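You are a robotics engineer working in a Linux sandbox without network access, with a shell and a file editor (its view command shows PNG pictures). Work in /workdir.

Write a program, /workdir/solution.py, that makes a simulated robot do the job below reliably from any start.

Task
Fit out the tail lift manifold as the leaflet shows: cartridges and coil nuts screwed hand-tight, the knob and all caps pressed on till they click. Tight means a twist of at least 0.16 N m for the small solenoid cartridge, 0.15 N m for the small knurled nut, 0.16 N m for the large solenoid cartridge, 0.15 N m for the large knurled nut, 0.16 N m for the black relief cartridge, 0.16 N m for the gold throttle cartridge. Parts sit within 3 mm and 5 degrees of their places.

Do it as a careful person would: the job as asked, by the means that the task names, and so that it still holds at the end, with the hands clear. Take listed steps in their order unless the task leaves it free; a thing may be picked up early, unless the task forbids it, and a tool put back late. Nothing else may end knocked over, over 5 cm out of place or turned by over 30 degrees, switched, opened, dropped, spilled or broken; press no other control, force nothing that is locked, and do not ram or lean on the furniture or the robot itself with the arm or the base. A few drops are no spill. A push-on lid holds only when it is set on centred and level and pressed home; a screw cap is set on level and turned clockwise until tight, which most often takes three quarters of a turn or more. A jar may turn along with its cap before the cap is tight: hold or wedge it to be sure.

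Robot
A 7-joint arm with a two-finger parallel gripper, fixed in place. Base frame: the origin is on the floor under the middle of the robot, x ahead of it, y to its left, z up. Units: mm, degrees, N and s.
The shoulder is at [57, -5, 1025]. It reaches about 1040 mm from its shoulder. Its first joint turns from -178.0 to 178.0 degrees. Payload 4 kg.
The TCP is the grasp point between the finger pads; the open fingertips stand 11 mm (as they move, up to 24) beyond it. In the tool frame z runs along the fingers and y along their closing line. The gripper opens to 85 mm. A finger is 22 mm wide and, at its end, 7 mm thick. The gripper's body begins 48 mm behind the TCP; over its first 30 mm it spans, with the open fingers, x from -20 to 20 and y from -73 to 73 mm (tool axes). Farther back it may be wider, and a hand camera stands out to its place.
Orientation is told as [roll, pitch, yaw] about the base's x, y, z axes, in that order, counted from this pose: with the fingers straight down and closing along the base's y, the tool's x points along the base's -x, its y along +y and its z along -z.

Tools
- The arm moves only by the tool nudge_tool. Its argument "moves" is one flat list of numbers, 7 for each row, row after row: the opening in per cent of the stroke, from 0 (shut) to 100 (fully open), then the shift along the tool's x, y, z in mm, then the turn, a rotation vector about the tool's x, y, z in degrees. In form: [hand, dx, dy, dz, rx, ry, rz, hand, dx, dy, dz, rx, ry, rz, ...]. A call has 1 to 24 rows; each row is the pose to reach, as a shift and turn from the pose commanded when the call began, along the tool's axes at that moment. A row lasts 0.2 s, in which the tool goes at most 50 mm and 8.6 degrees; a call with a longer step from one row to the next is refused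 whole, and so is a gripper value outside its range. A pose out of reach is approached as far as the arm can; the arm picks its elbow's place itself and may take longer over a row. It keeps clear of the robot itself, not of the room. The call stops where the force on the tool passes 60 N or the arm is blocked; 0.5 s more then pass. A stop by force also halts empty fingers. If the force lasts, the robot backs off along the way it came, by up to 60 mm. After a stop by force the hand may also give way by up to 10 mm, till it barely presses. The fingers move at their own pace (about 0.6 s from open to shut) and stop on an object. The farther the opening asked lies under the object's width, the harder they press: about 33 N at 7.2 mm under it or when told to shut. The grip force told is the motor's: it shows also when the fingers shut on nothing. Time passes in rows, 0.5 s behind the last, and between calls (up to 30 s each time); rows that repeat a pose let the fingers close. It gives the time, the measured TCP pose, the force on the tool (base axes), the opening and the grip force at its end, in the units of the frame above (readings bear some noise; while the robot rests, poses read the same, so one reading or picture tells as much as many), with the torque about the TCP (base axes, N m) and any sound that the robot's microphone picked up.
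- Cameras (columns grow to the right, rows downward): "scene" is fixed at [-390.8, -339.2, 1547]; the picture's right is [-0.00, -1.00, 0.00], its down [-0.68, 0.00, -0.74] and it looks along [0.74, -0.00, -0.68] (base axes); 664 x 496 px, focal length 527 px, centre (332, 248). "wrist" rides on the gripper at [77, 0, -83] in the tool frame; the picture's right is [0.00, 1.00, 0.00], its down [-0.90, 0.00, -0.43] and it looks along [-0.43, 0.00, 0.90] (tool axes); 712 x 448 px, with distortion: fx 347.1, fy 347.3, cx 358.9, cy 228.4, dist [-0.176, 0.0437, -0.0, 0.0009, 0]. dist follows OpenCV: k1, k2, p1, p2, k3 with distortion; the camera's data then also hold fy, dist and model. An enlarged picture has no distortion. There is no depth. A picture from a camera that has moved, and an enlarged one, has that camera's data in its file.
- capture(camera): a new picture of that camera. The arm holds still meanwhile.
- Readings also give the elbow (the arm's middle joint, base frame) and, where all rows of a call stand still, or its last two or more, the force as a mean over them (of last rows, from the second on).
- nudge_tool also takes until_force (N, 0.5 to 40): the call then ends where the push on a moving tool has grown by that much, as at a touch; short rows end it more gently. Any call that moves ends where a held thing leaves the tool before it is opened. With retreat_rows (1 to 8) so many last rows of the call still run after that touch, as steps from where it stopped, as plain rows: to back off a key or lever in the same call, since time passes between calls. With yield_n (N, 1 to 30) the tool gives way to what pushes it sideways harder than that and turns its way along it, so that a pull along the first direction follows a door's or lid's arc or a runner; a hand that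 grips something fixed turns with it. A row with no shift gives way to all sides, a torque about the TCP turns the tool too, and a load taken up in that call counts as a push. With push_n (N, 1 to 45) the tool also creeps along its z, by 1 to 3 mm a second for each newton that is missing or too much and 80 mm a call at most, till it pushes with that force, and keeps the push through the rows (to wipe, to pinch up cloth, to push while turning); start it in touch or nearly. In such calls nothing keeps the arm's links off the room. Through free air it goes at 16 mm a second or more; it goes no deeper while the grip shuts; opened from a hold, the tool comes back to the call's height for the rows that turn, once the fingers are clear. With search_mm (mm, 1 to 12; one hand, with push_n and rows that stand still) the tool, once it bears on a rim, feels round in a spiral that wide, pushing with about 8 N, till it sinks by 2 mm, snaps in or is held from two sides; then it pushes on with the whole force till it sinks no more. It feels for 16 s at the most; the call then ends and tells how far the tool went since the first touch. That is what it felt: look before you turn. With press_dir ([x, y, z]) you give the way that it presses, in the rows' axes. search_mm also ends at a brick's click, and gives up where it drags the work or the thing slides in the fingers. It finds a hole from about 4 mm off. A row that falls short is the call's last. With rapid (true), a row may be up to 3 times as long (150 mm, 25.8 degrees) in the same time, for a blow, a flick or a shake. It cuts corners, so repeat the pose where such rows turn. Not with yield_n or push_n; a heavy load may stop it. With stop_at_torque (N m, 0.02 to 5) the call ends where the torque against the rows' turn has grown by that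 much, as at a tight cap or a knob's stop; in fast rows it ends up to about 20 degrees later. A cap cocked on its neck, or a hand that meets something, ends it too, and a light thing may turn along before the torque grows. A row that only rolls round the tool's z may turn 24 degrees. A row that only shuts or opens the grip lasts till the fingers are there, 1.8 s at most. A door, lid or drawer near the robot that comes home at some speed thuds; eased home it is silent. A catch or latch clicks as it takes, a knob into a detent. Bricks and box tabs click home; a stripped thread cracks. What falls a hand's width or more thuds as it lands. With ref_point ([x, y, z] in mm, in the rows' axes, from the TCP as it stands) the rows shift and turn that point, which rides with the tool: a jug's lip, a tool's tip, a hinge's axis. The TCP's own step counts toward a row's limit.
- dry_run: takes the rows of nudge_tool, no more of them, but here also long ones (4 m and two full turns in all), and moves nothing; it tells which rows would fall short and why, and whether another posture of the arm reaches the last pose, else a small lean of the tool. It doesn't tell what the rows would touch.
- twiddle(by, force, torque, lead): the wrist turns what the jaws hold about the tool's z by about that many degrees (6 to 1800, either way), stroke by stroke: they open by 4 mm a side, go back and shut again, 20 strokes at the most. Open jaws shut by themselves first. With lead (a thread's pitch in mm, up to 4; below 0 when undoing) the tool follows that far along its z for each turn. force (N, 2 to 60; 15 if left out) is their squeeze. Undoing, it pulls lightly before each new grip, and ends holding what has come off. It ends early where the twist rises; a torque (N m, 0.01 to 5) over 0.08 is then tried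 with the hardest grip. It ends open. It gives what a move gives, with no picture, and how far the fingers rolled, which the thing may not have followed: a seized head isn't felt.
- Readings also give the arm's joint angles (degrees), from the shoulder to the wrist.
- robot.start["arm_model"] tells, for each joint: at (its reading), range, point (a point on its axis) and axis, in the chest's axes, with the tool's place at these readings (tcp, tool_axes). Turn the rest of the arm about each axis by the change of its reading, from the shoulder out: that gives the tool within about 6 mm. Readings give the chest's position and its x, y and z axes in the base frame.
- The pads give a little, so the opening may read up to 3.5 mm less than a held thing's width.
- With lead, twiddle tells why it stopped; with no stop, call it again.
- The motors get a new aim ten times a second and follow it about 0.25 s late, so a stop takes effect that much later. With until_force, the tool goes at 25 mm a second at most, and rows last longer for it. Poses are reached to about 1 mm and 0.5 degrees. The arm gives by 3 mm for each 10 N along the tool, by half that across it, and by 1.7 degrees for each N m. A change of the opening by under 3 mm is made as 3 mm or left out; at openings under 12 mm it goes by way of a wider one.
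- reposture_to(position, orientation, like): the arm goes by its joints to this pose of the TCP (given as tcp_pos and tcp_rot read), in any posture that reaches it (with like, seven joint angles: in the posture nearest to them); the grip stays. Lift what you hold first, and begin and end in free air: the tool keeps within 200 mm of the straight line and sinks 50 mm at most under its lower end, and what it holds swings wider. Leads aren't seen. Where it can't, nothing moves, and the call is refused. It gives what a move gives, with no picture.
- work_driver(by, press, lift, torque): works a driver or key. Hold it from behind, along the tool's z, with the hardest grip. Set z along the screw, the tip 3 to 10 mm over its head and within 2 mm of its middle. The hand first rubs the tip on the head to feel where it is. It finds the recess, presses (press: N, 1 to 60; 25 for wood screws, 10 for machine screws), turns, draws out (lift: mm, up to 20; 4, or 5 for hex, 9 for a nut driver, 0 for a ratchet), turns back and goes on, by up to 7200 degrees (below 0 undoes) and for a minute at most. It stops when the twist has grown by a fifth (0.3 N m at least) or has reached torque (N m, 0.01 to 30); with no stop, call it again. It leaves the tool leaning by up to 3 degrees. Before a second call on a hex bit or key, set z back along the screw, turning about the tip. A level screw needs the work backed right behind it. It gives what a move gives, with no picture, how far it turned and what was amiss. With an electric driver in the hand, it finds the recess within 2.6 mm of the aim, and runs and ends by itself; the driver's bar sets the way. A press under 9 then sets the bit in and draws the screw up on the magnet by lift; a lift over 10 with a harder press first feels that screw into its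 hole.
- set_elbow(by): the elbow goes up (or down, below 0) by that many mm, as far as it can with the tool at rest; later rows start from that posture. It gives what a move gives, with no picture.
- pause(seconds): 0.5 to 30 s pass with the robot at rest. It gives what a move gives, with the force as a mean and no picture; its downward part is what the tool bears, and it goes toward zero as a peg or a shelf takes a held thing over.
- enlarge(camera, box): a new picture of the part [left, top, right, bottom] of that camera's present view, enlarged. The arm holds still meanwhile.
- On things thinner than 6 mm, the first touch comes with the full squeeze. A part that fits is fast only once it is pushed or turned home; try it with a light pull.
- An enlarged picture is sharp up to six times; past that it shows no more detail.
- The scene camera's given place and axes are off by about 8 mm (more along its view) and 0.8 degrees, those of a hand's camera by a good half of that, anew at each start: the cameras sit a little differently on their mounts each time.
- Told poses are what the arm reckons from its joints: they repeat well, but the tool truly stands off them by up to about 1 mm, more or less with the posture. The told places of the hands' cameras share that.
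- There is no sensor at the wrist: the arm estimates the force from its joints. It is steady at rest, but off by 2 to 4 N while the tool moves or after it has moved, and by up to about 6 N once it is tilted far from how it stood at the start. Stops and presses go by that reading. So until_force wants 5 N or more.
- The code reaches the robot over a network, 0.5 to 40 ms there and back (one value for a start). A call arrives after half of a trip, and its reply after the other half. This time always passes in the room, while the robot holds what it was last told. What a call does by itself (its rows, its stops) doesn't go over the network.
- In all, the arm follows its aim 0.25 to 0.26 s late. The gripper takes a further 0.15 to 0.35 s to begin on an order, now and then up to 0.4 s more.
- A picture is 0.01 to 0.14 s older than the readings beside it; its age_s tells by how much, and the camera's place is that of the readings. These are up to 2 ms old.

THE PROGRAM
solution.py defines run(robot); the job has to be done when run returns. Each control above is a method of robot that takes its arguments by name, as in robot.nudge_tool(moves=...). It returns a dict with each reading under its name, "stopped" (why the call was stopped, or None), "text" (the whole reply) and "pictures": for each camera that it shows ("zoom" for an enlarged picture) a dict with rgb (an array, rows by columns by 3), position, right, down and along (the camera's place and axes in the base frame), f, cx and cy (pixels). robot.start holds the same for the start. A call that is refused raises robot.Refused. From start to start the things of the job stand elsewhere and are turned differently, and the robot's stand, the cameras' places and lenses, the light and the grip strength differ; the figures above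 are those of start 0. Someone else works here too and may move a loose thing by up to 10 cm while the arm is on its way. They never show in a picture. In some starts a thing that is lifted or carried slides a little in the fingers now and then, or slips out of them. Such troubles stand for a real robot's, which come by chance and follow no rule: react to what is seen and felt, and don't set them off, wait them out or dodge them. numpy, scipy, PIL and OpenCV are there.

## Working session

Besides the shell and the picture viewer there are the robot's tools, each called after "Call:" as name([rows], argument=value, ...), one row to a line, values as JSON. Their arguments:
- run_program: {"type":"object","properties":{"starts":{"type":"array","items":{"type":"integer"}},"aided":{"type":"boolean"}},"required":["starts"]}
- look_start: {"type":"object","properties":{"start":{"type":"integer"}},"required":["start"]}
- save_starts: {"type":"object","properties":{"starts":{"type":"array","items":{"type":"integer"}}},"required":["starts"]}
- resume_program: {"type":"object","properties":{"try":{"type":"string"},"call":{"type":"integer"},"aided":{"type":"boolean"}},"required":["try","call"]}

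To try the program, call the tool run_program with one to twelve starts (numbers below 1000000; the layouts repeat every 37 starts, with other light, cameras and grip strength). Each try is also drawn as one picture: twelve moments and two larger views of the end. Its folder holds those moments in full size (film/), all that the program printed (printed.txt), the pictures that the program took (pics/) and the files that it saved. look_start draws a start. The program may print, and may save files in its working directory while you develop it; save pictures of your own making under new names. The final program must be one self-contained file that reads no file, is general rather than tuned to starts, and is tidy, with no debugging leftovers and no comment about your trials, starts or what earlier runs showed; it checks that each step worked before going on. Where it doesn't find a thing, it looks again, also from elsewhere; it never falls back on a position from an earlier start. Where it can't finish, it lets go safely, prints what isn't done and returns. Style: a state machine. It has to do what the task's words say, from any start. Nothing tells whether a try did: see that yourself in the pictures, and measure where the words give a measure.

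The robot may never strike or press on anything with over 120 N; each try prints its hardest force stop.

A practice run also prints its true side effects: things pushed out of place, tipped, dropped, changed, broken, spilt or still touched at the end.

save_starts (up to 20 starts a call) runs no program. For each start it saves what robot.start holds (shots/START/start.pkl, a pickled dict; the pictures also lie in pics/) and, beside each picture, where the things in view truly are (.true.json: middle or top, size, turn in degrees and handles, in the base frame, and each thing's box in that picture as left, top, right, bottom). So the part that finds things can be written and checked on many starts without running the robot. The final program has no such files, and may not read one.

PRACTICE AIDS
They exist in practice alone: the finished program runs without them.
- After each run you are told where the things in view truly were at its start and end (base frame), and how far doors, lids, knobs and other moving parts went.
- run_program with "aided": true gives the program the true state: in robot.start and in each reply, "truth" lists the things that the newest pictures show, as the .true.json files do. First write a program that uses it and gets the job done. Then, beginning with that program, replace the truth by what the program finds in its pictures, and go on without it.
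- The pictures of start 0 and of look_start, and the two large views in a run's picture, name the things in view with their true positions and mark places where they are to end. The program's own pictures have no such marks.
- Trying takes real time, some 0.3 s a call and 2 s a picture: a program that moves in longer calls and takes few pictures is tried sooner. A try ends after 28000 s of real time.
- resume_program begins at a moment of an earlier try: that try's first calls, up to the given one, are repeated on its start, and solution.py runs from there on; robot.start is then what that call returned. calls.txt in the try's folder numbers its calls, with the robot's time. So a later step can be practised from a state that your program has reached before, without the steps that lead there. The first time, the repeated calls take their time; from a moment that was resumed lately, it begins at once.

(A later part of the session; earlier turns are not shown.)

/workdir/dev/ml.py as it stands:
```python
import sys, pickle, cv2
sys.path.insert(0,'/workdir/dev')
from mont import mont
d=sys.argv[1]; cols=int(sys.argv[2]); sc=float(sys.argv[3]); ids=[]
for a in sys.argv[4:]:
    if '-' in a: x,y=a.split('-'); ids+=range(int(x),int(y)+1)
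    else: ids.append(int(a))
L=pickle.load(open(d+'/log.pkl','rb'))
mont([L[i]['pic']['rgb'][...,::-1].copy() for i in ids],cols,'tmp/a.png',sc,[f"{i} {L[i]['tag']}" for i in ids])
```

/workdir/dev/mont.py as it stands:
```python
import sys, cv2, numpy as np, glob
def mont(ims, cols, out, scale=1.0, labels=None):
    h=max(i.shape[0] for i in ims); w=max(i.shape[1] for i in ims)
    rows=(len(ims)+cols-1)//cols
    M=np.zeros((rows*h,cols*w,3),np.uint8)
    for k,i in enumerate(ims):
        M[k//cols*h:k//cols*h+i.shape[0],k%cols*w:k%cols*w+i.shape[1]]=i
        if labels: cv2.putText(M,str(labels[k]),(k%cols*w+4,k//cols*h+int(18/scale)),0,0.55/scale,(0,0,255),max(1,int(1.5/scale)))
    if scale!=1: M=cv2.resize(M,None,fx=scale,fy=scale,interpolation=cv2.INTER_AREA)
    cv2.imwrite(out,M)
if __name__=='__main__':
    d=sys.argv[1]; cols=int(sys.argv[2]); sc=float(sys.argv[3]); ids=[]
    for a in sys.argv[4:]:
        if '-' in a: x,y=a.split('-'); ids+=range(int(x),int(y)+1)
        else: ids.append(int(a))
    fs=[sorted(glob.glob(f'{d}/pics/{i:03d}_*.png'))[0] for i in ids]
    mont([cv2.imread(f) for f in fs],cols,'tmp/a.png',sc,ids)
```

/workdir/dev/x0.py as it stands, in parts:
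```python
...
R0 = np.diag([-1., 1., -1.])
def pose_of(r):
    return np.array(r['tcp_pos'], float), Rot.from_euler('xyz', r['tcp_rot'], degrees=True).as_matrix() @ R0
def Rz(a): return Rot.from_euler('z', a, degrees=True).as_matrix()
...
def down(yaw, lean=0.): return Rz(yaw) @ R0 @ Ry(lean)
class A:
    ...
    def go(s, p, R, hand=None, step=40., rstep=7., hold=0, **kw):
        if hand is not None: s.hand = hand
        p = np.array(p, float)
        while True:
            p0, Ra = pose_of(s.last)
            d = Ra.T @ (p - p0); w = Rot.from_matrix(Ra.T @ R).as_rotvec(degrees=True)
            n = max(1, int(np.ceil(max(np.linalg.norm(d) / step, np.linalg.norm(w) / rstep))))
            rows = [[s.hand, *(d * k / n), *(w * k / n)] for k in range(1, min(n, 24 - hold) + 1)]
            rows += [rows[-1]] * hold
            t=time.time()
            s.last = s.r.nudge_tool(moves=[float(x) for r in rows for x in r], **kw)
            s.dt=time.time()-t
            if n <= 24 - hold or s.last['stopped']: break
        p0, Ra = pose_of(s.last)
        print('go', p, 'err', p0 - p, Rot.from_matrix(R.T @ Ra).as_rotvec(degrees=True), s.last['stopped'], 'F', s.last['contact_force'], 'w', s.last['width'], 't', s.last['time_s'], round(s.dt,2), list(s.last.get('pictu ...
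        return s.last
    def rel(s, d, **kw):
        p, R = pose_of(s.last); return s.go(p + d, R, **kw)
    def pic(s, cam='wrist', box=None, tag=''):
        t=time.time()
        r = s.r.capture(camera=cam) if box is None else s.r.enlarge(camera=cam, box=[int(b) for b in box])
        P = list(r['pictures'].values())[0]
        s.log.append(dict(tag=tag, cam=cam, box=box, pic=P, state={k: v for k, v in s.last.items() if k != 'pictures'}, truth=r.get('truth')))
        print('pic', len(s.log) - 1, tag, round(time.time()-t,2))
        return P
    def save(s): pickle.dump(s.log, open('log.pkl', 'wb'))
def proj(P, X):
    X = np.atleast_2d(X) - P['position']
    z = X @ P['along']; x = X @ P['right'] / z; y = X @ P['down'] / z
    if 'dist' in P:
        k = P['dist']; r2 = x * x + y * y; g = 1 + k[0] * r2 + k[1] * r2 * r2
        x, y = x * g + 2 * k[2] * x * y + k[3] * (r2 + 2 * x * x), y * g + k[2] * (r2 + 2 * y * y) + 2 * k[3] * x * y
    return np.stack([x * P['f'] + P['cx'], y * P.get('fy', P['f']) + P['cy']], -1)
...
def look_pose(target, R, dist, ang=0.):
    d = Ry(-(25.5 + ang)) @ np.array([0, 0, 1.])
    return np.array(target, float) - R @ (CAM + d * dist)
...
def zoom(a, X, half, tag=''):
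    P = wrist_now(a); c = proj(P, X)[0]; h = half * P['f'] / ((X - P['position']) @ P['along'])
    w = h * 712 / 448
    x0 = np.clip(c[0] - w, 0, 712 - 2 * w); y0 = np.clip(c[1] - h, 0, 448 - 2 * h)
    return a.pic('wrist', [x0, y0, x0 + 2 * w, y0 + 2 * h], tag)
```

```bash
cd /workdir; cat > dev/x1.py <<'EOF'
def turn(axis, angle):
    return Rot.from_rotvec(axis * np.radians(angle)[..., None]).as_matrix()
class Kin:
    def __init__(s, start):
        m = start['arm_model']; C = np.array(start['chest axes']).T; o = np.array(start['chest position'])
        s.at = np.array(m['at']); s.lim = np.array(m['range'])
        s.pt = np.array(m['point']) @ C.T + o; s.ax = np.array(m['axis']) @ C.T; s.ax /= np.linalg.norm(s.ax, axis=1)[:, None]
        s.p = C @ m['tcp'] + o; s.R = C @ np.array(m['tool_axes']).T
    def fk(s, q):
        q = np.atleast_2d(q); n = len(q); R = np.tile(np.eye(3), (n, 1, 1)); t = np.zeros((n, 3)); P = []; A = []
        for j in range(7):
            P.append(R @ s.pt[j] + t); A.append(R @ s.ax[j])
            R = R @ turn(s.ax[j], q[:, j] - s.at[j]); t = P[-1] - R @ s.pt[j]
        return R @ s.p + t, R @ s.R, np.stack(P, 1), np.stack(A, 1)
    def ik(s, p, R, q, its=40):
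        q = np.array(q, float)
        for i in range(its):
            pp, RR, P, A = s.fk(q)
            e = np.c_[(p - pp) / 300, Rot.from_matrix(R @ RR.transpose(0, 2, 1)).as_rotvec()]
            J = np.concatenate([np.cross(A, pp[:, None] - P) / 300, A], 2)
            d = (J @ np.linalg.solve(J.transpose(0, 2, 1) @ J + 2e-3 * np.eye(6), e[..., None]))[..., 0]
            d *= np.minimum(1, .5 / (abs(d).max(1)[:, None] + 1e-9))
            q = (q + np.degrees(d) + 180) % 360 - 180
        return q, np.linalg.norm(e, axis=1) < 3e-3, P
    def best(s, p, R):
        az = np.degrees(np.arctan2(p[1], p[0] - 57))
        seeds = [[az + j3 * .5, 35, j3, 90, j5, j6, 0] for j3 in (-80, -40, 0, 40, 80) for j5, j6 in ((0, 60), (0, -40), (90, 60), (-90, 60))]
        q, ok, P = s.ik(p, R, seeds)
        m = np.minimum(q - s.lim[:, 0], s.lim[:, 1] - q).min(1)
        cost = -np.minimum(m, 30) * 5 - P[:, 3, 2] * .2 + abs(q[:, 4]) * .1 + np.where(ok & (m > 2), 0, 1e6)
        i = cost.argmin(); return (q[i] if cost[i] < 1e5 else None), m[i]
def eul(R): return [float(x) for x in Rot.from_matrix(R @ R0).as_euler('xyz', degrees=True)]
def repost(a, p, R):
    if not hasattr(a, 'k'): a.k = Kin(a.r.start)
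    q, m = a.k.best(np.array(p, float), R); t0=a.last['time_s']
    try: a.last = a.r.reposture_to(position=[float(x) for x in p], orientation=eul(R), like=[float(x) for x in q])
    except a.r.Refused as e: print('REFUSED', e); return False
    p0, Ra = pose_of(a.last)
    print('repost', np.array(p), 'err', p0 - p, Rot.from_matrix(R.T @ Ra).as_rotvec(degrees=True), 'like', q.round(0), 'got', a.last['joint angles'], a.last['stopped'], round(a.last['time_s']-t0,1))
    return True
def settle(a, t=.5):
    p, R = pose_of(a.last); a.last = a.r.pause(seconds=t); p1, R1 = pose_of(a.last); print('  settle', p1 - p, 'F', a.last['contact_force'], a.last['wrist_torque'])
def extra(r):
    return [l for l in r['text'].split('\n') if l.split(':')[0] not in ('time_s','tcp_pos','tcp_rot','contact_force','width','elbow','chest position','chest axes','truth')]
MC=np.array([451.2,-339.96,808]); MR=Rz(-135.04)
def M(x,y,z): return MC+MR@[x,y,z]
def truth(a,name,near=None):
    T=[t for t in a.r.capture(camera='scene')['truth'] if t['name']==name]
    print('  truth',[(t['centre'],t['yaw'],t['tilt']) for t in T]); return T
import sys
def quiet():
    sys.stdout=open('out.txt','w',buffering=1)
EOF
cat dev/x0.py dev/x1.py > solution.py; cat >> solution.py <<'EOF'
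def run(robot):
    quiet(); a=A(robot)
    R=down(135)
    repost(a,[350,-200,1000],R); settle(a); settle(a)
    a.go([200,-250,900],R); print(extra(a.last)); settle(a); settle(a)
    a.go([330,-580,900],down(120)); print(extra(a.last))
    for h in (100,70,45,25,0):
        a.go([300,-570,775],down(120),hand=h,hold=4); settle(a)
        a.go([300,-570,745],down(120),step=1.5,until_force=6); print(extra(a.last)); settle(a)
    a.go([300,-570,850],down(120),hand=60)
    X=np.array([151,-335,748.]); R=down(105)
    a.go(X+[0,0,100],R,hand=55); settle(a); a.pic(tag='hover')
    a.go([151,-335,768],R,hold=1); a.pic(tag='at')
    a.go([151,-335,768],R,hand=0,hold=0); print(extra(a.last)); settle(a); zoom(a,X,25,'held')
    a.go(X+[0,0,160],R); settle(a); p,_=pose_of(a.last); zoom(a,p-[0,0,20],25,'held'); truth(a,'red port cap')
    R=down(135); T=M(-120,-34.2,22.3)
    a.go(T+[0,0,90],R); settle(a)
    a.go(T+[0,0,50],R); settle(a); zoom(a,T+[0,0,20],45,'over port')
    a.go(T+[0,0,30],R,step=5); settle(a); zoom(a,T+[0,0,5],45,'over port')
    for k in range(14):
        a.go(T+[0,0,28-2*k],R,step=2,hold=2); print(extra(a.last))
        if abs(a.last['contact_force'][2])>35: break
    zoom(a,T,35,'pressed'); truth(a,'red port cap')
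    a.rel([0,0,0],hand=45); a.rel([0,0,60]); settle(a); zoom(a,T,35,'after'); truth(a,'red port cap')
    a.save()
EOF
```

```text
(no output)
```

Call:
run_program(starts=[0], aided=true)

```text
start 0: the program ran to its end; ended at 90 s after 68 calls; force stops 0; side effects: none; picture: runs/005_start0/film.png
truly, at the start (base frame, mm): small coil spacer middle [725.0, -218.0, 744.0], turned -17.0 degrees; small valve coil middle [474.0, -79.0, 760.0], turned 51.0 degrees; large coil spacer middle [259.0, -325.0, 744.0], turned -66.0 degrees; large valve coil middle [424.0, -181.0, 765.0], turned -57.0 degrees; small solenoid cartridge middle [857.0, -36.0, 753.0], turned -106.0 degrees; small knurled nut middle [330.0, -227.0, 747.0], turned -56.0 degrees; large solenoid cartridge middle [666.0, -283.0, 757.0], turned 60.0 degrees; large knurled nut middle [619.0, -62.0, 747.0], turned -69.0 degrees; black relief cartridge middle [797.0, -149.0, 757.0], turned 62.0 degrees; gold throttle cartridge middle [771.0, 91.0, 753.0], turned -97.0 degrees; orange tamper cap middle [186.0, -514.0, 752.0], turned -162.0 degrees; green throttle knob middle [346.0, -655.0, 749.0], turned -138.0 degrees; red port cap middle [151.0, -335.0, 748.0], turned -37.0 degrees; yellow port cap middle [406.0, -501.0, 748.0], turned -112.0 degrees; yellow port cap middle [236.0, -547.0, 748.0], turned -109.0 degrees; black port cap middle [228.0, -458.0, 748.0], turned -33.0 degrees
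truly, at the end (base frame, mm): small valve coil middle [474.0, -79.0, 760.0], turned 51.0 degrees; large coil spacer middle [259.0, -325.0, 744.0], turned -66.0 degrees; large valve coil middle [424.0, -181.0, 765.0], turned -57.0 degrees; small solenoid cartridge middle [857.0, -36.0, 753.0], turned -106.0 degrees; small knurled nut middle [330.0, -227.0, 747.0], turned -56.0 degrees; large solenoid cartridge middle [666.0, -283.0, 757.0], turned 60.0 degrees; large knurled nut middle [619.0, -62.0, 747.0], turned -69.0 degrees; black relief cartridge middle [797.0, -149.0, 757.0], turned 62.0 degrees; gold throttle cartridge middle [771.0, 91.0, 753.0], turned -97.0 degrees; orange tamper cap middle [186.0, -514.0, 752.0], turned -162.0 degrees; green throttle knob middle [346.0, -655.0, 749.0], turned -138.0 degrees; red port cap middle [513.0, -231.0, 824.0], turned -9.0 degrees; yellow port cap middle [406.0, -501.0, 748.0], turned -112.0 degrees; yellow port cap middle [236.0, -547.0, 748.0], turned -109.0 degrees; black port cap middle [228.0, -458.0, 748.0], turned -33.0 degrees; yellow port cap middle [138.0, -643.0, 748.0], turned -171.0 degrees
```

```bash
cd /workdir; sed -e "s/'joints allow a turn about the tool's z of/roll/; s/\"joints allow a turn about the tool's z of/roll/; s/'wrist_torque/T/; s/joint angles/q/; s/finger_force/ff/" runs/005_start0/out.txt | cut -c1-260 | awk 'NR<75 || 1' | tr -s ' ' ; python3 dev/ml.py runs/005_start0 4 0.7 0-7
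```

```text
repost [ 350 -200 1000] err [0. 0.5 0.3] [0. 0. 0.1] like [-33. 9. 2. 106. -0. 65. -10.] got [-35.1, 9.1, -0.4, 105.5, 0.0, 65.5, -10.4] None 8.5
 settle [ 0.1 0. -0.1] F [0.0, 1.2, -0.7] [-0.21, 0.02, -0.11]
 settle [0. 0. 0.1] F [0.0, 0.9, -0.5] [-0.16, 0.03, -0.1]
go [ 200. -250. 900.] err [-0.8 -0.7 -0.3] [0.1 0. 0.1] None F [1.4, 1.0, 1.1] w 85.2 t 12.2 0.4 []
[T: [-0.07, 0.3, 0.09]', 'ff: 0.1', 'q: [-52.9, 9.8, 9.5, 127.3, -2.4, 43.1, 19.0]', roll: [280.0, -250.0]"]
 settle [0.7 1. 0.1] F [0.8, 0.6, 0.2] [-0.05, 0.18, 0.09]
 settle [ 0. 0. -0.1] F [0.9, 0.5, 0.4] [-0.02, 0.19, 0.07]
go [ 330. -580. 900.] err [-0.3 -0.8 -0.6] [ 0.2 -0.3 0.1] None F [0.0, 0.8, -0.8] w 85.2 t 16.5 0.75 []
[T: [-0.15, 0.09, -0.07]', 'ff: 0.1', 'q: [-60.2, 53.0, 13.5, 50.3, -11.2, 78.0, 10.8]', roll: [200.0, -180.0]"]
go [ 300. -570. 775.] err [ 0.2 -0.8 0.1] [-0.1 0.2 0. ] None F [-0.2, 1.2, 1.6] w 85.2 t 18.6 0.46 []
 settle [0. 0. 0.2] F [-0.3, 1.2, 1.3] [-0.16, 0.1, -0.04]
go [ 300. -570. 745.] err [ 0.2 -0.5 6.8] [ 0. 0.1 -0. ] stopped in row 20: the force on the tool changed by as much as was asked; the commanded pose now lies on the row's line, as far along as the tool got F [-0.1, 1.2, 3.0] w 85.2 t 24.1 1.17 []
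[T: [-0.3, 0.08, -0.06]', 'ff: 0.1', 'q: [-61.7, 59.1, 12.0, 66.3, -12.4, 55.6, 15.0]', roll: [210.0, -200.0]", "stopped in row 20: the force on the tool changed by as much as was asked; the commanded pose now lies on the row's line, as far along as the tool g
 settle [ 0. -0.1 0. ] F [0.3, 1.1, 2.5] [-0.31, 0.12, -0.1]
go [ 300. -570. 775.] err [-0.3 0.5 -0.3] [0. 0. 0.] None F [1.1, 0.7, 0.7] w 59.2 t 26.6 0.51 []
 settle [0. 0.1 0. ] F [1.1, 0.6, 0.7] [-0.08, 0.23, -0.08]
go [ 300. -570. 745.] err [-0.2 -0.1 15.1] [0. 0. 0.] stopped in row 13: the force on the tool changed by as much as was asked; the commanded pose now lies on the row's line, as far along as the tool got F [-1.0, 0.7, 2.6] w 59.2 t 30.8 0.66 []
[T: [-0.17, -0.06, 0.1]', 'ff: 0.3', 'q: [-61.7, 58.5, 12.0, 66.1, -12.3, 56.7, 14.9]', roll: [210.0, -190.0]", "stopped in row 13: the force on the tool changed by as much as was asked; the commanded pose now lies on the row's line, as far along as the tool g
 settle [ 0. -0.2 0. ] F [-1.0, 0.4, 2.3] [-0.16, -0.04, 0.1]
go [ 300. -570. 775.] err [ 0.6 0.5 -0.3] [-0. -0.1 -0. ] None F [-0.4, 1.0, -0.3] w 38.5 t 33.3 0.34 []
 settle [0. 0. 0.] F [-0.5, 1.0, -0.4] [-0.19, 0.01, -0.09]
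go [ 300. -570. 745.] err [ 0.4 -0.2 18.6] [-0. -0.1 -0. ] stopped in row 11: the force on the tool changed by as much as was asked; the commanded pose now lies on the row's line, as far along as the tool got F [1.0, 0.4, 2.4] w 38.5 t 37.0 0.58 []
[T: [-0.08, 0.07, 0.07]', 'ff: 0.0', 'q: [-61.7, 58.3, 12.1, 65.8, -12.2, 57.2, 14.8]', roll: [210.0, -190.0]", "stopped in row 11: the force on the tool changed by as much as was asked; the commanded pose now lies on the row's line, as far along as the tool g
 settle [ 0.1 -0.1 0. ] F [1.0, 0.1, 1.9] [-0.06, 0.08, 0.07]
go [ 300. -570. 775.] err [-0.3 0.3 -0.1] [-0. -0.1 -0. ] None F [0.9, 1.6, 0.3] w 21.2 t 39.5 0.35 []
 settle [ 0. 0. -0.1] F [0.9, 1.8, 0.3] [-0.36, 0.08, -0.08]
go [ 300. -570. 745.] err [-0.5 -0.1 19.9] [-0. -0.1 -0. ] stopped in row 10: the force on the tool changed by as much as was asked; the commanded pose now lies on the row's line, as far along as the tool got F [0.9, 0.8, 0.1] w 21.2 t 43.0 0.62 []
[T: [-0.21, 0.16, -0.01]', 'ff: 0.1', 'q: [-61.7, 58.1, 12.1, 65.9, -12.1, 57.3, 14.8]', roll: [210.0, -190.0]", "stopped in row 10: the force on the tool changed by as much as was asked; the commanded pose now lies on the row's line, as far along as the tool 
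 settle [ 0. -0.1 0. ] F [1.1, 0.6, 0.0] [-0.18, 0.19, 0.0]
go [ 300. -570. 775.] err [-0.4 0.2 -0.4] [-0. -0.1 -0. ] None F [0.6, 0.6, -0.8] w 0.0 t 45.5 0.4 []
 settle [0. 0. 0.1] F [0.6, 0.7, -0.9] [-0.15, 0.09, -0.04]
go [ 300. -570. 745.] err [ 0.4 -0.8 20. ] [-0. -0.1 -0. ] stopped in row 10: the force on the tool changed by as much as was asked; the commanded pose now lies on the row's line, as far along as the tool got F [0.2, -1.3, 1.1] w 0.0 t 49.0 0.62 []
[T: [0.28, 0.08, 0.02]', 'ff: 24.3', 'q: [-61.7, 58.2, 12.1, 65.7, -12.1, 57.4, 14.7]', roll: [210.0, -200.0]", "stopped in row 10: the force on the tool changed by as much as was asked; the commanded pose now lies on the row's line, as far along as the tool g
 settle [ 0.1 -0.1 0. ] F [0.3, -1.5, 0.9] [0.27, 0.07, 0.04]
go [ 300. -570. 850.] err [0.3 1. 0.2] [-0.1 0.3 0. ] None F [0.8, 0.3, -0.1] w 51.5 t 51.1 0.36 []
go [ 151. -335. 848.] err [-1.5 0. 0. ] [0.1 0.3 0.1] None F [1.1, -0.9, 0.7] w 46.5 t 53.0 0.47 []
 settle [ 0.3 -0.2 0.1] F [1.1, -1.0, 0.5] [0.24, 0.24, -0.09]
pic 0 hover 0.69
go [ 151. -335. 768.] err [ 0.3 0.8 -0.4] [ 0.3 -0.1 0. ] None F [0.7, 0.1, 1.3] w 46.8 t 55.4 0.32 []
pic 1 at 0.84
go [ 151. -335. 768.] err [-0.2 -0.7 0.4] [-0.1 -0.1 -0. ] None F [1.0, 0.9, 1.3] w 24.0 t 56.6 0.44 []
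[T: [-0.09, 0.29, -0.08]', 'ff: 32.8', 'q: [-66.4, 34.6, 11.6, 125.3, -17.6, 21.7, 17.4]', roll: [250.0, -240.0]"]
 settle [ 0.1 -0.1 0.1] F [1.0, 0.7, 1.2] [-0.06, 0.28, -0.09]
pic 2 held 0.56
go [ 151. -335. 908.] err [-0.4 -0.3 0.3] [-0.1 -0.1 -0. ] None F [0.7, 0.2, 0.3] w 24.0 t 58.9 0.65 []
 settle [ 0.4 0.6 -0.7] F [0.5, 0.4, 0.6] [-0.16, 0.19, -0.15]
pic 3 held 0.58
 truth [([151.0, -334.0, 888.0], -37.0, 0)]
go [ 511.95 -230.97 920.3 ] err [0.15 1.27 1. ] [-0.3 0.3 0.1] None F [0.4, 0.8, 1.0] w 24.0 t 62.4 1.3 []
 settle [-0.4 0.3 -0.5] F [0.2, 1.0, 2.0] [-0.2, 0.16, -0.06]
go [ 511.95 -230.97 880.3 ] err [ 0.35 -0.23 -0.1 ] [ 0.2 0.1 -0.4] None F [0.4, 1.2, 0.6] w 24.0 t 64.5 0.53 []
 settle [-0.2 -0.1 -0.1] F [0.4, 1.2, 0.7] [-0.25, 0.21, -0.03]
pic 4 over port 0.95
go [ 511.95 -230.97 860.3 ] err [-0.85 0.67 -0.2 ] [ 0.2 -0.1 0.1] None F [0.2, 0.2, 2.0] w 24.0 t 66.8 0.54 []
 settle [ 0.2 -0.2 0.5] F [0.4, 0.1, 2.0] [-0.05, 0.18, -0.02]
pic 5 over port 0.55
go [ 511.95 -230.97 858.3 ] err [ 0.65 -0.43 -0.3 ] [-0.2 -0.4 0.1] None F [0.7, 0.2, 1.2] w 24.0 t 69.1 0.51 []
['mean force: [0.72, 0.13, 1.56]', T: [-0.05, 0.29, -0.04]', 'ff: 32.5', 'q: [-23.1, 38.0, 6.7, 89.1, -5.1, 53.7, -13.7]', roll: [200.0, -240.0]"]
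go [ 511.95 -230.97 856.3 ] err [-0.55 0.67 -0.1 ] [-0.2 0.3 0.1] None F [1.1, 0.3, 1.0] w 24.0 t 70.2 0.45 []
['mean force: [1.07, 0.08, 0.76]', T: [-0.06, 0.28, 0.0]', 'ff: 32.3', 'q: [-22.8, 37.6, 6.8, 90.3, -4.9, 52.1, -13.9]', roll: [200.0, -240.0]"]
go [ 511.95 -230.97 854.3 ] err [ 0.25 -0.03 0.3 ] [ 0.2 -0. -0.4] None F [0.4, -0.3, 3.0] w 24.0 t 71.5 0.54 []
['mean force: [0.21, -0.19, 2.85]', T: [-0.01, 0.16, 0.0]', 'ff: 32.7', 'q: [-23.3, 37.9, 6.4, 90.0, -5.2, 52.3, -13.1]', roll: [200.0, -240.0]"]
go [ 511.95 -230.97 852.3 ] err [ 0.55 -0.63 0.1 ] [0.1 0. 0.1] None F [3.7, 0.5, 1.0] w 24.0 t 72.8 0.72 []
['mean force: [2.59, 0.57, 1.21]', T: [-0.31, 0.23, 0.02]', 'ff: 32.6', 'q: [-23.2, 38.2, 6.6, 89.9, -5.2, 52.2, -13.5]', roll: [200.0, -240.0]"]
go [ 511.95 -230.97 850.3 ] err [ 0.85 -0.23 1. ] [-0. 0.1 0.1] None F [4.0, 0.3, 1.7] w 24.0 t 74.1 0.55 []
['mean force: [3.89, 0.26, 1.98]', T: [-0.39, 0.23, -0.03]', 'ff: 32.8', 'q: [-23.1, 38.2, 6.7, 90.1, -5.2, 51.9, -13.6]', roll: [200.0, -240.0]"]
go [ 511.95 -230.97 848.3 ] err [ 0.85 -0.13 0.2 ] [0.1 0.2 0.1] None F [5.0, -0.2, 3.2] w 24.0 t 75.4 0.63 []
['mean force: [4.72, -0.27, 3.63]', T: [-0.37, 0.19, -0.02]', 'ff: 32.8', 'q: [-23.1, 38.4, 6.6, 90.4, -5.3, 51.3, -13.5]', roll: [200.0, -240.0]"]
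go [ 511.95 -230.97 846.3 ] err [ 0.45 -0.43 0.4 ] [0.1 0.4 0.1] None F [6.0, -1.6, 3.9] w 24.0 t 76.8 0.56 []
['mean force: [5.87, -1.37, 4.1]', T: [-0.19, 0.03, 0.01]', 'ff: 32.9', 'q: [-23.2, 38.4, 6.6, 90.7, -5.3, 50.8, -13.4]', roll: [200.0, -240.0]"]
go [ 511.95 -230.97 844.3 ] err [ 0.75 -0.43 1. ] [-0. -0.1 -0.4] None F [7.7, -2.1, 4.9] w 24.0 t 78.0 0.9 []
['mean force: [7.68, -2.01, 5.02]', T: [-0.28, 0.31, 0.0]', 'ff: 32.5', 'q: [-23.2, 38.8, 6.5, 90.2, -5.2, 51.3, -13.1]', roll: [200.0, -240.0]"]
go [ 511.95 -230.97 842.3 ] err [ 0.75 -0.43 2.9 ] [-0.1 0.1 0.1] None F [5.9, -1.3, 10.4] w 24.0 t 79.3 0.61 []
['mean force: [6.0, -1.1, 10.51]', T: [-0.3, 0.1, -0.03]', 'ff: 33.0', 'q: [-23.0, 38.8, 6.7, 90.4, -5.2, 51.0, -13.6]', roll: [200.0, -240.0]"]
go [ 511.95 -230.97 840.3 ] err [ 1.25 -0.33 4.1 ] [0. 0.5 0. ] None F [6.6, -1.9, 14.3] w 24.0 t 80.8 0.71 []
['mean force: [7.15, -1.96, 13.87]', T: [-0.37, -0.03, -0.05]', 'ff: 32.5', 'q: [-23.0, 38.7, 6.7, 90.7, -5.2, 50.4, -13.5]', roll: [200.0, -240.0]", 'heard: snap']
go [ 511.95 -230.97 838.3 ] err [ 1.45 -0.53 5.2 ] [ 0.2 0.1 -0.1] None F [5.9, 0.8, 25.2] w 24.0 t 82.5 0.79 []
['mean force: [5.96, 0.75, 25.09]', T: [-0.37, 0.11, -0.09]', 'ff: 32.7', 'q: [-24.2, 39.0, 5.0, 90.3, -4.3, 50.8, -14.0]', roll: [200.0, -240.0]"]
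go [ 511.95 -230.97 836.3 ] err [ 0.75 -0.13 4.1 ] [ 0.3 0.2 -0.1] None F [6.4, 1.7, 31.8] w 24.0 t 84.2 0.89 []
['mean force: [6.46, 1.7, 31.96]', T: [-0.33, 0.21, -0.14]', 'ff: 32.5', 'q: [-24.2, 39.1, 5.0, 90.8, -4.4, 50.0, -14.0]', roll: [200.0, -240.0]"]
go [ 511.95 -230.97 834.3 ] err [ 0.75 -0.13 6.1 ] [ 0.1 0.2 -0.1] None F [4.4, 2.7, 42.2] w 24.0 t 86.0 0.7 []
['mean force: [4.22, 2.68, 42.05]', T: [-0.19, 0.19, 0.04]', 'ff: 32.6', 'q: [-24.0, 39.2, 5.1, 90.7, -4.3, 50.1, -14.2]', roll: [200.0, -240.0]"]
pic 6 pressed 0.61
 truth [([513.0, -231.0, 825.0], -9.0, 0)]
go [ 512.7 -231.1 840.4] err [ 0.6 0.5 -1. ] [-0. -0.1 0. ] None F [0.8, 0.2, 1.3] w 38.8 t 87.6 0.66 []
go [ 513.3 -230.6 899.4] err [ -7.9 2.3 -23.6] [-0.7 -1.3 0.39] None F [-1.3, -0.1, -0.2] w 38.8 t 88.5 0.26 []
 settle [ 0. -0.3 -0.4] F [-0.2, 0.7, -0.4] [-0.04, 0.0, -0.15]
pic 7 after 0.6
 truth [([513.0, -231.0, 824.0], -9.0, 0)]
```

View /workdir/tmp/a.png

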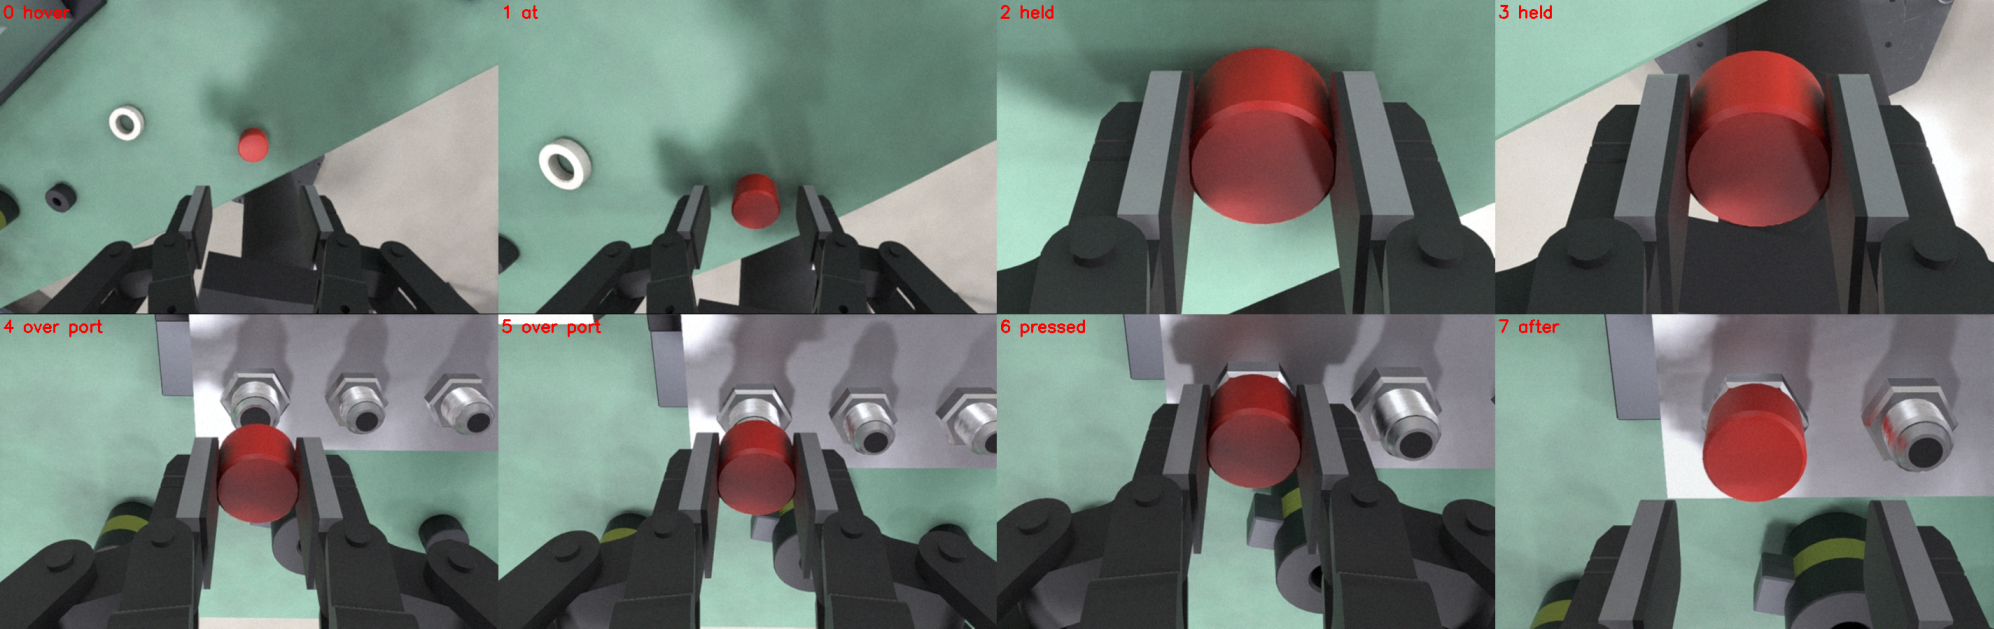

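```bash
cd /workdir; cat > dev/x2.py <<'EOF'
def short(r):
    out=[]
    for l in r['text'].split('\n'):
        k=l.split(':')[0]
        if k in ('time_s','tcp_pos','tcp_rot','contact_force','width','elbow','chest position','chest axes','truth','wrist_torque','finger_force','joint angles','mean force') or k.startswith('joints allow'): continue
        if l.startswith('stopped in row') and 'as was asked; the commanded pose now lies' in l: l=l[:18]+' force'
        out.append(l)
    return ' | '.join(out)
class B(A):
    def __init__(s, robot):
        A.__init__(s, robot); s.cmd = pose_of(robot.start); s.hand=min(100,robot.start['width']/.85) if robot.start['finger_force']<5 else 0
    def show(s, tag, p=None, R=None):
        p0, Ra = pose_of(s.last); r=s.last
        e = '' if p is None else f"err {p0-p} {Rot.from_matrix(R.T @ Ra).as_rotvec(degrees=True).round(1)}"
        print(' '.join(f"{tag} {p0} {e} F {r['contact_force']} T {r['wrist_torque']} w {r['width']} ff {r['finger_force']} t {r['time_s']} {short(r)}".split()))
    def go(s, p, R, hand=None, step=45., rstep=8., hold=0, show=True, **kw):
        if hand is not None: s.hand = hand
        p = np.array(p, float)
        while True:
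            p0, Ra = s.cmd
            d = Ra.T @ (p - p0); w = Rot.from_matrix(Ra.T @ R).as_rotvec(degrees=True)
            n = max(1, int(np.ceil(max(np.linalg.norm(d) / step, np.linalg.norm(w) / rstep))))
            v = np.ones(n) if step<20 else np.r_[.3,.7,np.ones(max(0,n-2)),.7,.3]
            u = np.cumsum(v)/v.sum(); done=len(u)<=24-hold; u=u[:24-hold]
            rows = [[s.hand, *(d * k), *(w * k)] for k in u]
            rows += [rows[-1]] * hold
            s.last = s.r.nudge_tool(moves=[float(x) for r in rows for x in r], **kw)
            s.cmd = (p0+Ra@d*u[-1], Ra@Rot.from_rotvec(w*u[-1],degrees=True).as_matrix())
            if s.last['stopped'] or 'push_n' in kw or np.linalg.norm(pose_of(s.last)[0]-s.cmd[0])>12: s.cmd=pose_of(s.last); break
            if done: break
        if show or s.last['stopped'] or np.linalg.norm(pose_of(s.last)[0]-p)>2: s.show('go',p,R)
        return s.last
    def rel(s, d, **kw): return s.go(s.cmd[0] + d, s.cmd[1], **kw)
    def jump(s,p,R):
        if repost(s,p,R): s.cmd=(np.array(p,float),R)
    def wait(s,t=.5): s.last=s.r.pause(seconds=t)
    def tw(s,**kw):
        s.last=s.r.twiddle(**kw); s.cmd=pose_of(s.last); s.hand=s.last['width']/.85; s.show('twiddle'); print(s.last['tcp_rot'],s.last['joint angles'])
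def tru(a,name,cam='wrist'):
    T=[t for t in a.r.capture(camera=cam)['truth'] if t['name']==name]
    print('  truth',[(t['centre'],t['yaw'],t['tilt']) for t in T]); return T
def scene(a,X,half,tag=''):
    P=a.r.start['pictures']['scene'] if 'scene' in a.r.start.get('pictures',{}) else a.r.capture(camera='scene')['pictures']['scene']
    c=proj(P,X)[0]; h=max(42,half*P['f']/((X-P['position'])@P['along'])); w=h*664/496
    return a.pic('scene',[c[0]-w,c[1]-h,c[0]+w,c[1]+h],tag)
EOF
cat dev/x0.py dev/x1.py dev/x2.py > solution.py; cat >> solution.py <<'EOF'
def run(robot):
    quiet(); a=B(robot)
    a.jump([450,0,1000],down(180))
    T={t['name']:t for t in robot.start['truth']}
    for n in ('gold throttle cartridge','small solenoid cartridge','black relief cartridge','large solenoid cartridge','orange tamper cap','small valve coil','large valve coil'):
        t=T[n]; X=np.array(t['centre']); az=np.degrees(np.arctan2(X[1],X[0]-57))
        ax=t['yaw']-90 if 'cartr' in n else t['yaw']
        yaw=az+180+((ax+90-az+90)%180-90)
        R=down(yaw,25.5) if 'coil' not in n else down(az+180,-35)
        if 'coil' in n: R=down(az+90,-30)
        p=look_pose(X,R,250); a.jump([p[0],p[1],1000],R); a.go(p,R,hold=2); a.wait()
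        zoom(a,X,max(t['size'])*(.37 if 'cartr' in n else .6)+8,n); a.go([p[0],p[1],1000],R)
    a.jump([300,-200,1000],down(135)); a.go([300,-200,900],down(135),step=40)
    p,R=a.cmd
    a.last=robot.nudge_tool(moves=[100,0,0,-45,0,0,0,100,0,0,-90,0,0,0]); print(a.last['text'])
    a.save()
EOF
```

```text
(no output)
```

Call:
run_program(starts=[0], aided=true)

```text
start 0: the program crashed; ended at 8 s after 1 calls; force stops 0; side effects: none; picture: runs/006_start0/film.png
truly, at the start (base frame, mm): small coil spacer middle [725.0, -218.0, 744.0], turned -17.0 degrees; small valve coil middle [474.0, -79.0, 760.0], turned 51.0 degrees; large coil spacer middle [259.0, -325.0, 744.0], turned -66.0 degrees; large valve coil middle [424.0, -181.0, 765.0], turned -57.0 degrees; small solenoid cartridge middle [857.0, -36.0, 753.0], turned -106.0 degrees; small knurled nut middle [330.0, -227.0, 747.0], turned -56.0 degrees; large solenoid cartridge middle [666.0, -283.0, 757.0], turned 60.0 degrees; large knurled nut middle [619.0, -62.0, 747.0], turned -69.0 degrees; black relief cartridge middle [797.0, -149.0, 757.0], turned 62.0 degrees; gold throttle cartridge middle [771.0, 91.0, 753.0], turned -97.0 degrees; orange tamper cap middle [186.0, -514.0, 752.0], turned -162.0 degrees; green throttle knob middle [346.0, -655.0, 749.0], turned -138.0 degrees; red port cap middle [151.0, -335.0, 748.0], turned -37.0 degrees; yellow port cap middle [406.0, -501.0, 748.0], turned -112.0 degrees; yellow port cap middle [236.0, -547.0, 748.0], turned -109.0 degrees; black port cap middle [228.0, -458.0, 748.0], turned -33.0 degrees
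truly, at the end (base frame, mm): small coil spacer middle [725.0, -218.0, 744.0], turned -17.0 degrees; small valve coil middle [474.0, -79.0, 760.0], turned 51.0 degrees; large coil spacer middle [259.0, -325.0, 744.0], turned -66.0 degrees; large valve coil middle [424.0, -181.0, 765.0], turned -57.0 degrees; small solenoid cartridge middle [857.0, -36.0, 753.0], turned -106.0 degrees; small knurled nut middle [330.0, -227.0, 747.0], turned -56.0 degrees; large solenoid cartridge middle [666.0, -283.0, 757.0], turned 60.0 degrees; large knurled nut middle [619.0, -62.0, 747.0], turned -69.0 degrees; black relief cartridge middle [797.0, -149.0, 757.0], turned 62.0 degrees; gold throttle cartridge middle [771.0, 91.0, 753.0], turned -97.0 degrees; orange tamper cap middle [186.0, -514.0, 752.0], turned -162.0 degrees; green throttle knob middle [346.0, -655.0, 749.0], turned -138.0 degrees; red port cap middle [151.0, -335.0, 748.0], turned -37.0 degrees; yellow port cap middle [406.0, -501.0, 748.0], turned -112.0 degrees; yellow port cap middle [236.0, -547.0, 748.0], turned -109.0 degrees; black port cap middle [228.0, -458.0, 748.0], turned -33.0 degrees
Traceback (most recent call last):
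  File "solution.py", line 175, in run
    p=look_pose(X,R,250); a.jump([p[0],p[1],1000],R); a.go(p,R,hold=2); a.wait()
                          ~~~~~~^^^^^^^^^^^^^^^^^^^^
  File "solution.py", line 154, in jump
    if repost(s,p,R): s.cmd=(np.array(p,float),R)
       ~~~~~~^^^^^^^
  File "solution.py", line 103, in repost
    try: a.last = a.r.reposture_to(position=[float(x) for x in p], orientation=eul(R), like=[float(x) for x in q])
                                                                                                               ^
TypeError: 'NoneType' object is not iterable
```

```bash
cd /workdir; cat runs/006_start0/out.txt | tr -s ' ' | cut -c1-400 | grep -v '^pic\|chest\|truth'; python3 dev/ml.py runs/006_start0 2 1 0-6
```

```text
repost [ 450 0 1000] err [ 0.1 -0.2 -0.2] [ 0.1 -0.1 -0.1] like [-0. 14. -0. 99. 0. 67. 0.] got [-1.4, 14.0, -1.4, 99.2, 0.3, 66.9, 0.1] None 8.0Traceback (most recent call last):
  File "/workdir/dev/ml.py", line 8, in <module>
    L=pickle.load(open(d+'/log.pkl','rb'))
                  ~~~~^^^^^^^^^^^^^^^^^^^
FileNotFoundError: [Errno 2] No such file or directory: 'runs/006_start0/log.pkl'
```

```bash
cd /workdir; cat dev/x0.py dev/x1.py dev/x2.py > solution.py; cat >> solution.py <<'EOF'
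def run(robot):
    quiet(); a=B(robot)
    a.jump([450,0,1000],down(180))
    T={t['name']:t for t in robot.start['truth']}
    for n in ('gold throttle cartridge','small solenoid cartridge','black relief cartridge','large solenoid cartridge','orange tamper cap','small valve coil','large valve coil'):
        t=T[n]; X=np.array(t['centre']); az=np.degrees(np.arctan2(X[1],X[0]-57))
        R=down(az+180,25.5)
        if 'coil' in n: R=down(az+90,-30)
        p=look_pose(X,R,250); p1=p+[0,0,60*('coil' in n)]; a.go(p1,R); a.go(p,R,hold=2); a.wait(); print(a.last['joint angles'])
        zoom(a,X,max(t['size'])*(.5 if 'cartr' in n else .6)+8,n); a.go(p+[0,0,40],R)
    a.jump([300,-200,1000],down(135)); a.go([300,-200,900],down(135),step=40)
    p,R=a.cmd
    a.last=robot.nudge_tool(moves=[100,0,0,-45,0,0,0,100,0,0,-90,0,0,0]); a.show('fast')
    a.save()
EOF
```

```text
(no output)
```

Call:
run_program(starts=[0], aided=true)

```text
start 0: the program ran to its end; ended at 57 s after 39 calls; force stops 0; side effects: none; picture: runs/007_start0/film.png
truly, at the start (base frame, mm): small coil spacer middle [725.0, -218.0, 744.0], turned -17.0 degrees; small valve coil middle [474.0, -79.0, 760.0], turned 51.0 degrees; large coil spacer middle [259.0, -325.0, 744.0], turned -66.0 degrees; large valve coil middle [424.0, -181.0, 765.0], turned -57.0 degrees; small solenoid cartridge middle [857.0, -36.0, 753.0], turned -106.0 degrees; small knurled nut middle [330.0, -227.0, 747.0], turned -56.0 degrees; large solenoid cartridge middle [666.0, -283.0, 757.0], turned 60.0 degrees; large knurled nut middle [619.0, -62.0, 747.0], turned -69.0 degrees; black relief cartridge middle [797.0, -149.0, 757.0], turned 62.0 degrees; gold throttle cartridge middle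 [771.0, 91.0, 753.0], turned -97.0 degrees; orange tamper cap middle [186.0, -514.0, 752.0], turned -162.0 degrees; green throttle knob middle [346.0, -655.0, 749.0], turned -138.0 degrees; red port cap middle [151.0, -335.0, 748.0], turned -37.0 degrees; yellow port cap middle [406.0, -501.0, 748.0], turned -112.0 degrees; yellow port cap middle [236.0, -547.0, 748.0], turned -109.0 degrees; black port cap middle [228.0, -458.0, 748.0], turned -33.0 degrees
truly, at the end (base frame, mm): small coil spacer middle [725.0, -218.0, 744.0], turned -17.0 degrees; small valve coil middle [474.0, -79.0, 760.0], turned 51.0 degrees; large coil spacer middle [259.0, -325.0, 744.0], turned -66.0 degrees; large valve coil middle [424.0, -181.0, 765.0], turned -57.0 degrees; small knurled nut middle [330.0, -227.0, 747.0], turned -56.0 degrees; large solenoid cartridge middle [666.0, -283.0, 757.0], turned 60.0 degrees; large knurled nut middle [619.0, -62.0, 747.0], turned -69.0 degrees; black relief cartridge middle [797.0, -149.0, 757.0], turned 62.0 degrees; gold throttle cartridge middle [771.0, 91.0, 753.0], turned -97.0 degrees; orange tamper cap middle [186.0, -514.0, 752.0], turned -162.0 degrees; green throttle knob middle [346.0, -655.0, 749.0], turned -138.0 degrees; red port cap middle [151.0, -335.0, 748.0], turned -37.0 degrees; yellow port cap middle [406.0, -501.0, 748.0], turned -112.0 degrees; yellow port cap middle [236.0, -547.0, 748.0], turned -109.0 degrees; black port cap middle [228.0, -458.0, 748.0], turned -33.0 degrees; yellow port cap middle [138.0, -643.0, 748.0], turned -171.0 degrees
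```

```bash
cd /workdir; cat runs/007_start0/out.txt | tr -s ' ' | sed 's/ F \[.* t / t /' | cut -c1-400 | grep -v '^pic\|chest\|truth'; python3 dev/ml.py runs/007_start0 2 1 0-6
```

```text
repost [ 450 0 1000] err [ 0.1 -0.2 -0.2] [ 0.1 -0.1 -0.1] like [-0. 14. -0. 99. 0. 67. 0.] got [-1.4, 14.0, -1.4, 99.2, 0.3, 66.9, 0.1] None 8.0
go [737.5 87.2 895.2] err [-0. 0.47 0.26] [-0.2 -0.1 -0. ] t 10.6
go [737.1 87.1 894.9] err [-0.4 0.37 -0.04] [-0.2 -0.1 -0. ] t 12.3
[6.1, 42.0, -2.1, 79.2, 2.9, 33.4, -2.2]
go [737.7 87.3 935.1] err [0.2 0.57 0.16] [-0.2 -0.1 -0. ] t 14.7
go [823.3 -34.9 894.8] err [ 0.03 -0.42 -0.14] [-0. 0. 0.] t 16.7
go [823.2 -34.8 894.6] err [-0.07 -0.32 -0.34] [-0. 0. 0.] t 18.4
[-2.9, 52.7, -0.4, 56.9, 0.4, 44.9, 0.0]
go [823. -34.7 934.6] err [-0.27 -0.22 -0.34] [-0. 0. 0.] t 20.7
go [ 763.9 -143. 898.9] err [ 0. -0.67 -0.04] [-0. 0. 0.1] t 22.2
go [ 763.9 -142.3 898.9] err [ 0. 0.03 -0.04] [-0.1 -0. 0.1] t 23.9
[-11.0, 46.0, 0.9, 70.1, -1.0, 38.4, 0.7]
go [ 763.4 -142.1 939.2] err [-0.5 0.23 0.26] [-0.1 -0. 0.1] t 26.3
go [ 635. -269.2 898.4] err [-0.38 -0.43 -0.54] [ 0.2 0.2 -0.1] t 28.2
go [ 635.4 -268.8 898.4] err [ 0.02 -0.03 -0.54] [ 0.1 0.2 -0.1] t 29.9
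[-23.8, 36.1, 2.3, 90.4, -3.6, 27.8, 3.5]
go [ 635. -268.7 939.1] err [-0.38 0.07 0.16] [ 0.1 0.2 -0.2] t 32.2
go [ 177.3 -481.5 893.7] err [-0.48 -0.25 -0.24] [ 0.1 -0.2 -0. ] t 35.5
go [ 177.7 -481.3 893.7] err [-0.08 -0.05 -0.24] [ 0. -0.2 -0.1] t 37.2
[-70.1, 22.4, 8.5, 117.7, -14.9, 15.3, 15.0]
go [ 177.3 -481.2 934.1] err [-0.48 0.05 0.16] [ 0. -0.1 -0.1] t 39.5
go [ 455.7 -174.4 928.5] err [-0.09 0.74 0.28] [-0.2 0.2 -0.1] t 42.4
go [ 455.6 -174.5 868. ] err [-0.19 0.64 -0.22] [-0.1 0.1 -0. ] t 44.1
[-36.1, 38.7, 8.9, 95.1, -32.7, 68.2, -38.5]
go [ 455.9 -174.7 908.4] err [0.11 0.44 0.18] [-0.1 0.2 -0.1] t 46.4
go [ 380.2 -268.6 933. ] err [-0.52 0.16 -0.22] [ 0.1 -0. -0.2] t 48.0
go [ 380.3 -268.9 872.8] err [-0.42 -0.14 -0.42] [-0. 0.1 -0.2] t 49.6
[-48.8, 37.4, 14.7, 97.5, -35.2, 69.6, -34.4]
go [ 380. -268.8 913.2] err [-0.72 -0.04 -0.02] [-0. 0.1 -0.2] t 52.0
repost [ 300 -200 1000] err [ 0.5 -0.3 0.3] [ 0.3 -0.1 0. ] like [-39. 4. 1. 112. -0. 65. -5.] got [-36.1, 3.9, 4.5, 111.5, -0.6, 64.7, -4.2] None 2.4
go [ 299.7 -199.8 899.9] err [-0.3 0.2 -0.1] [-0.1 -0. 0.2] t 55.9
fast [ 299.8 -199.2 990.2] t 56.9
```

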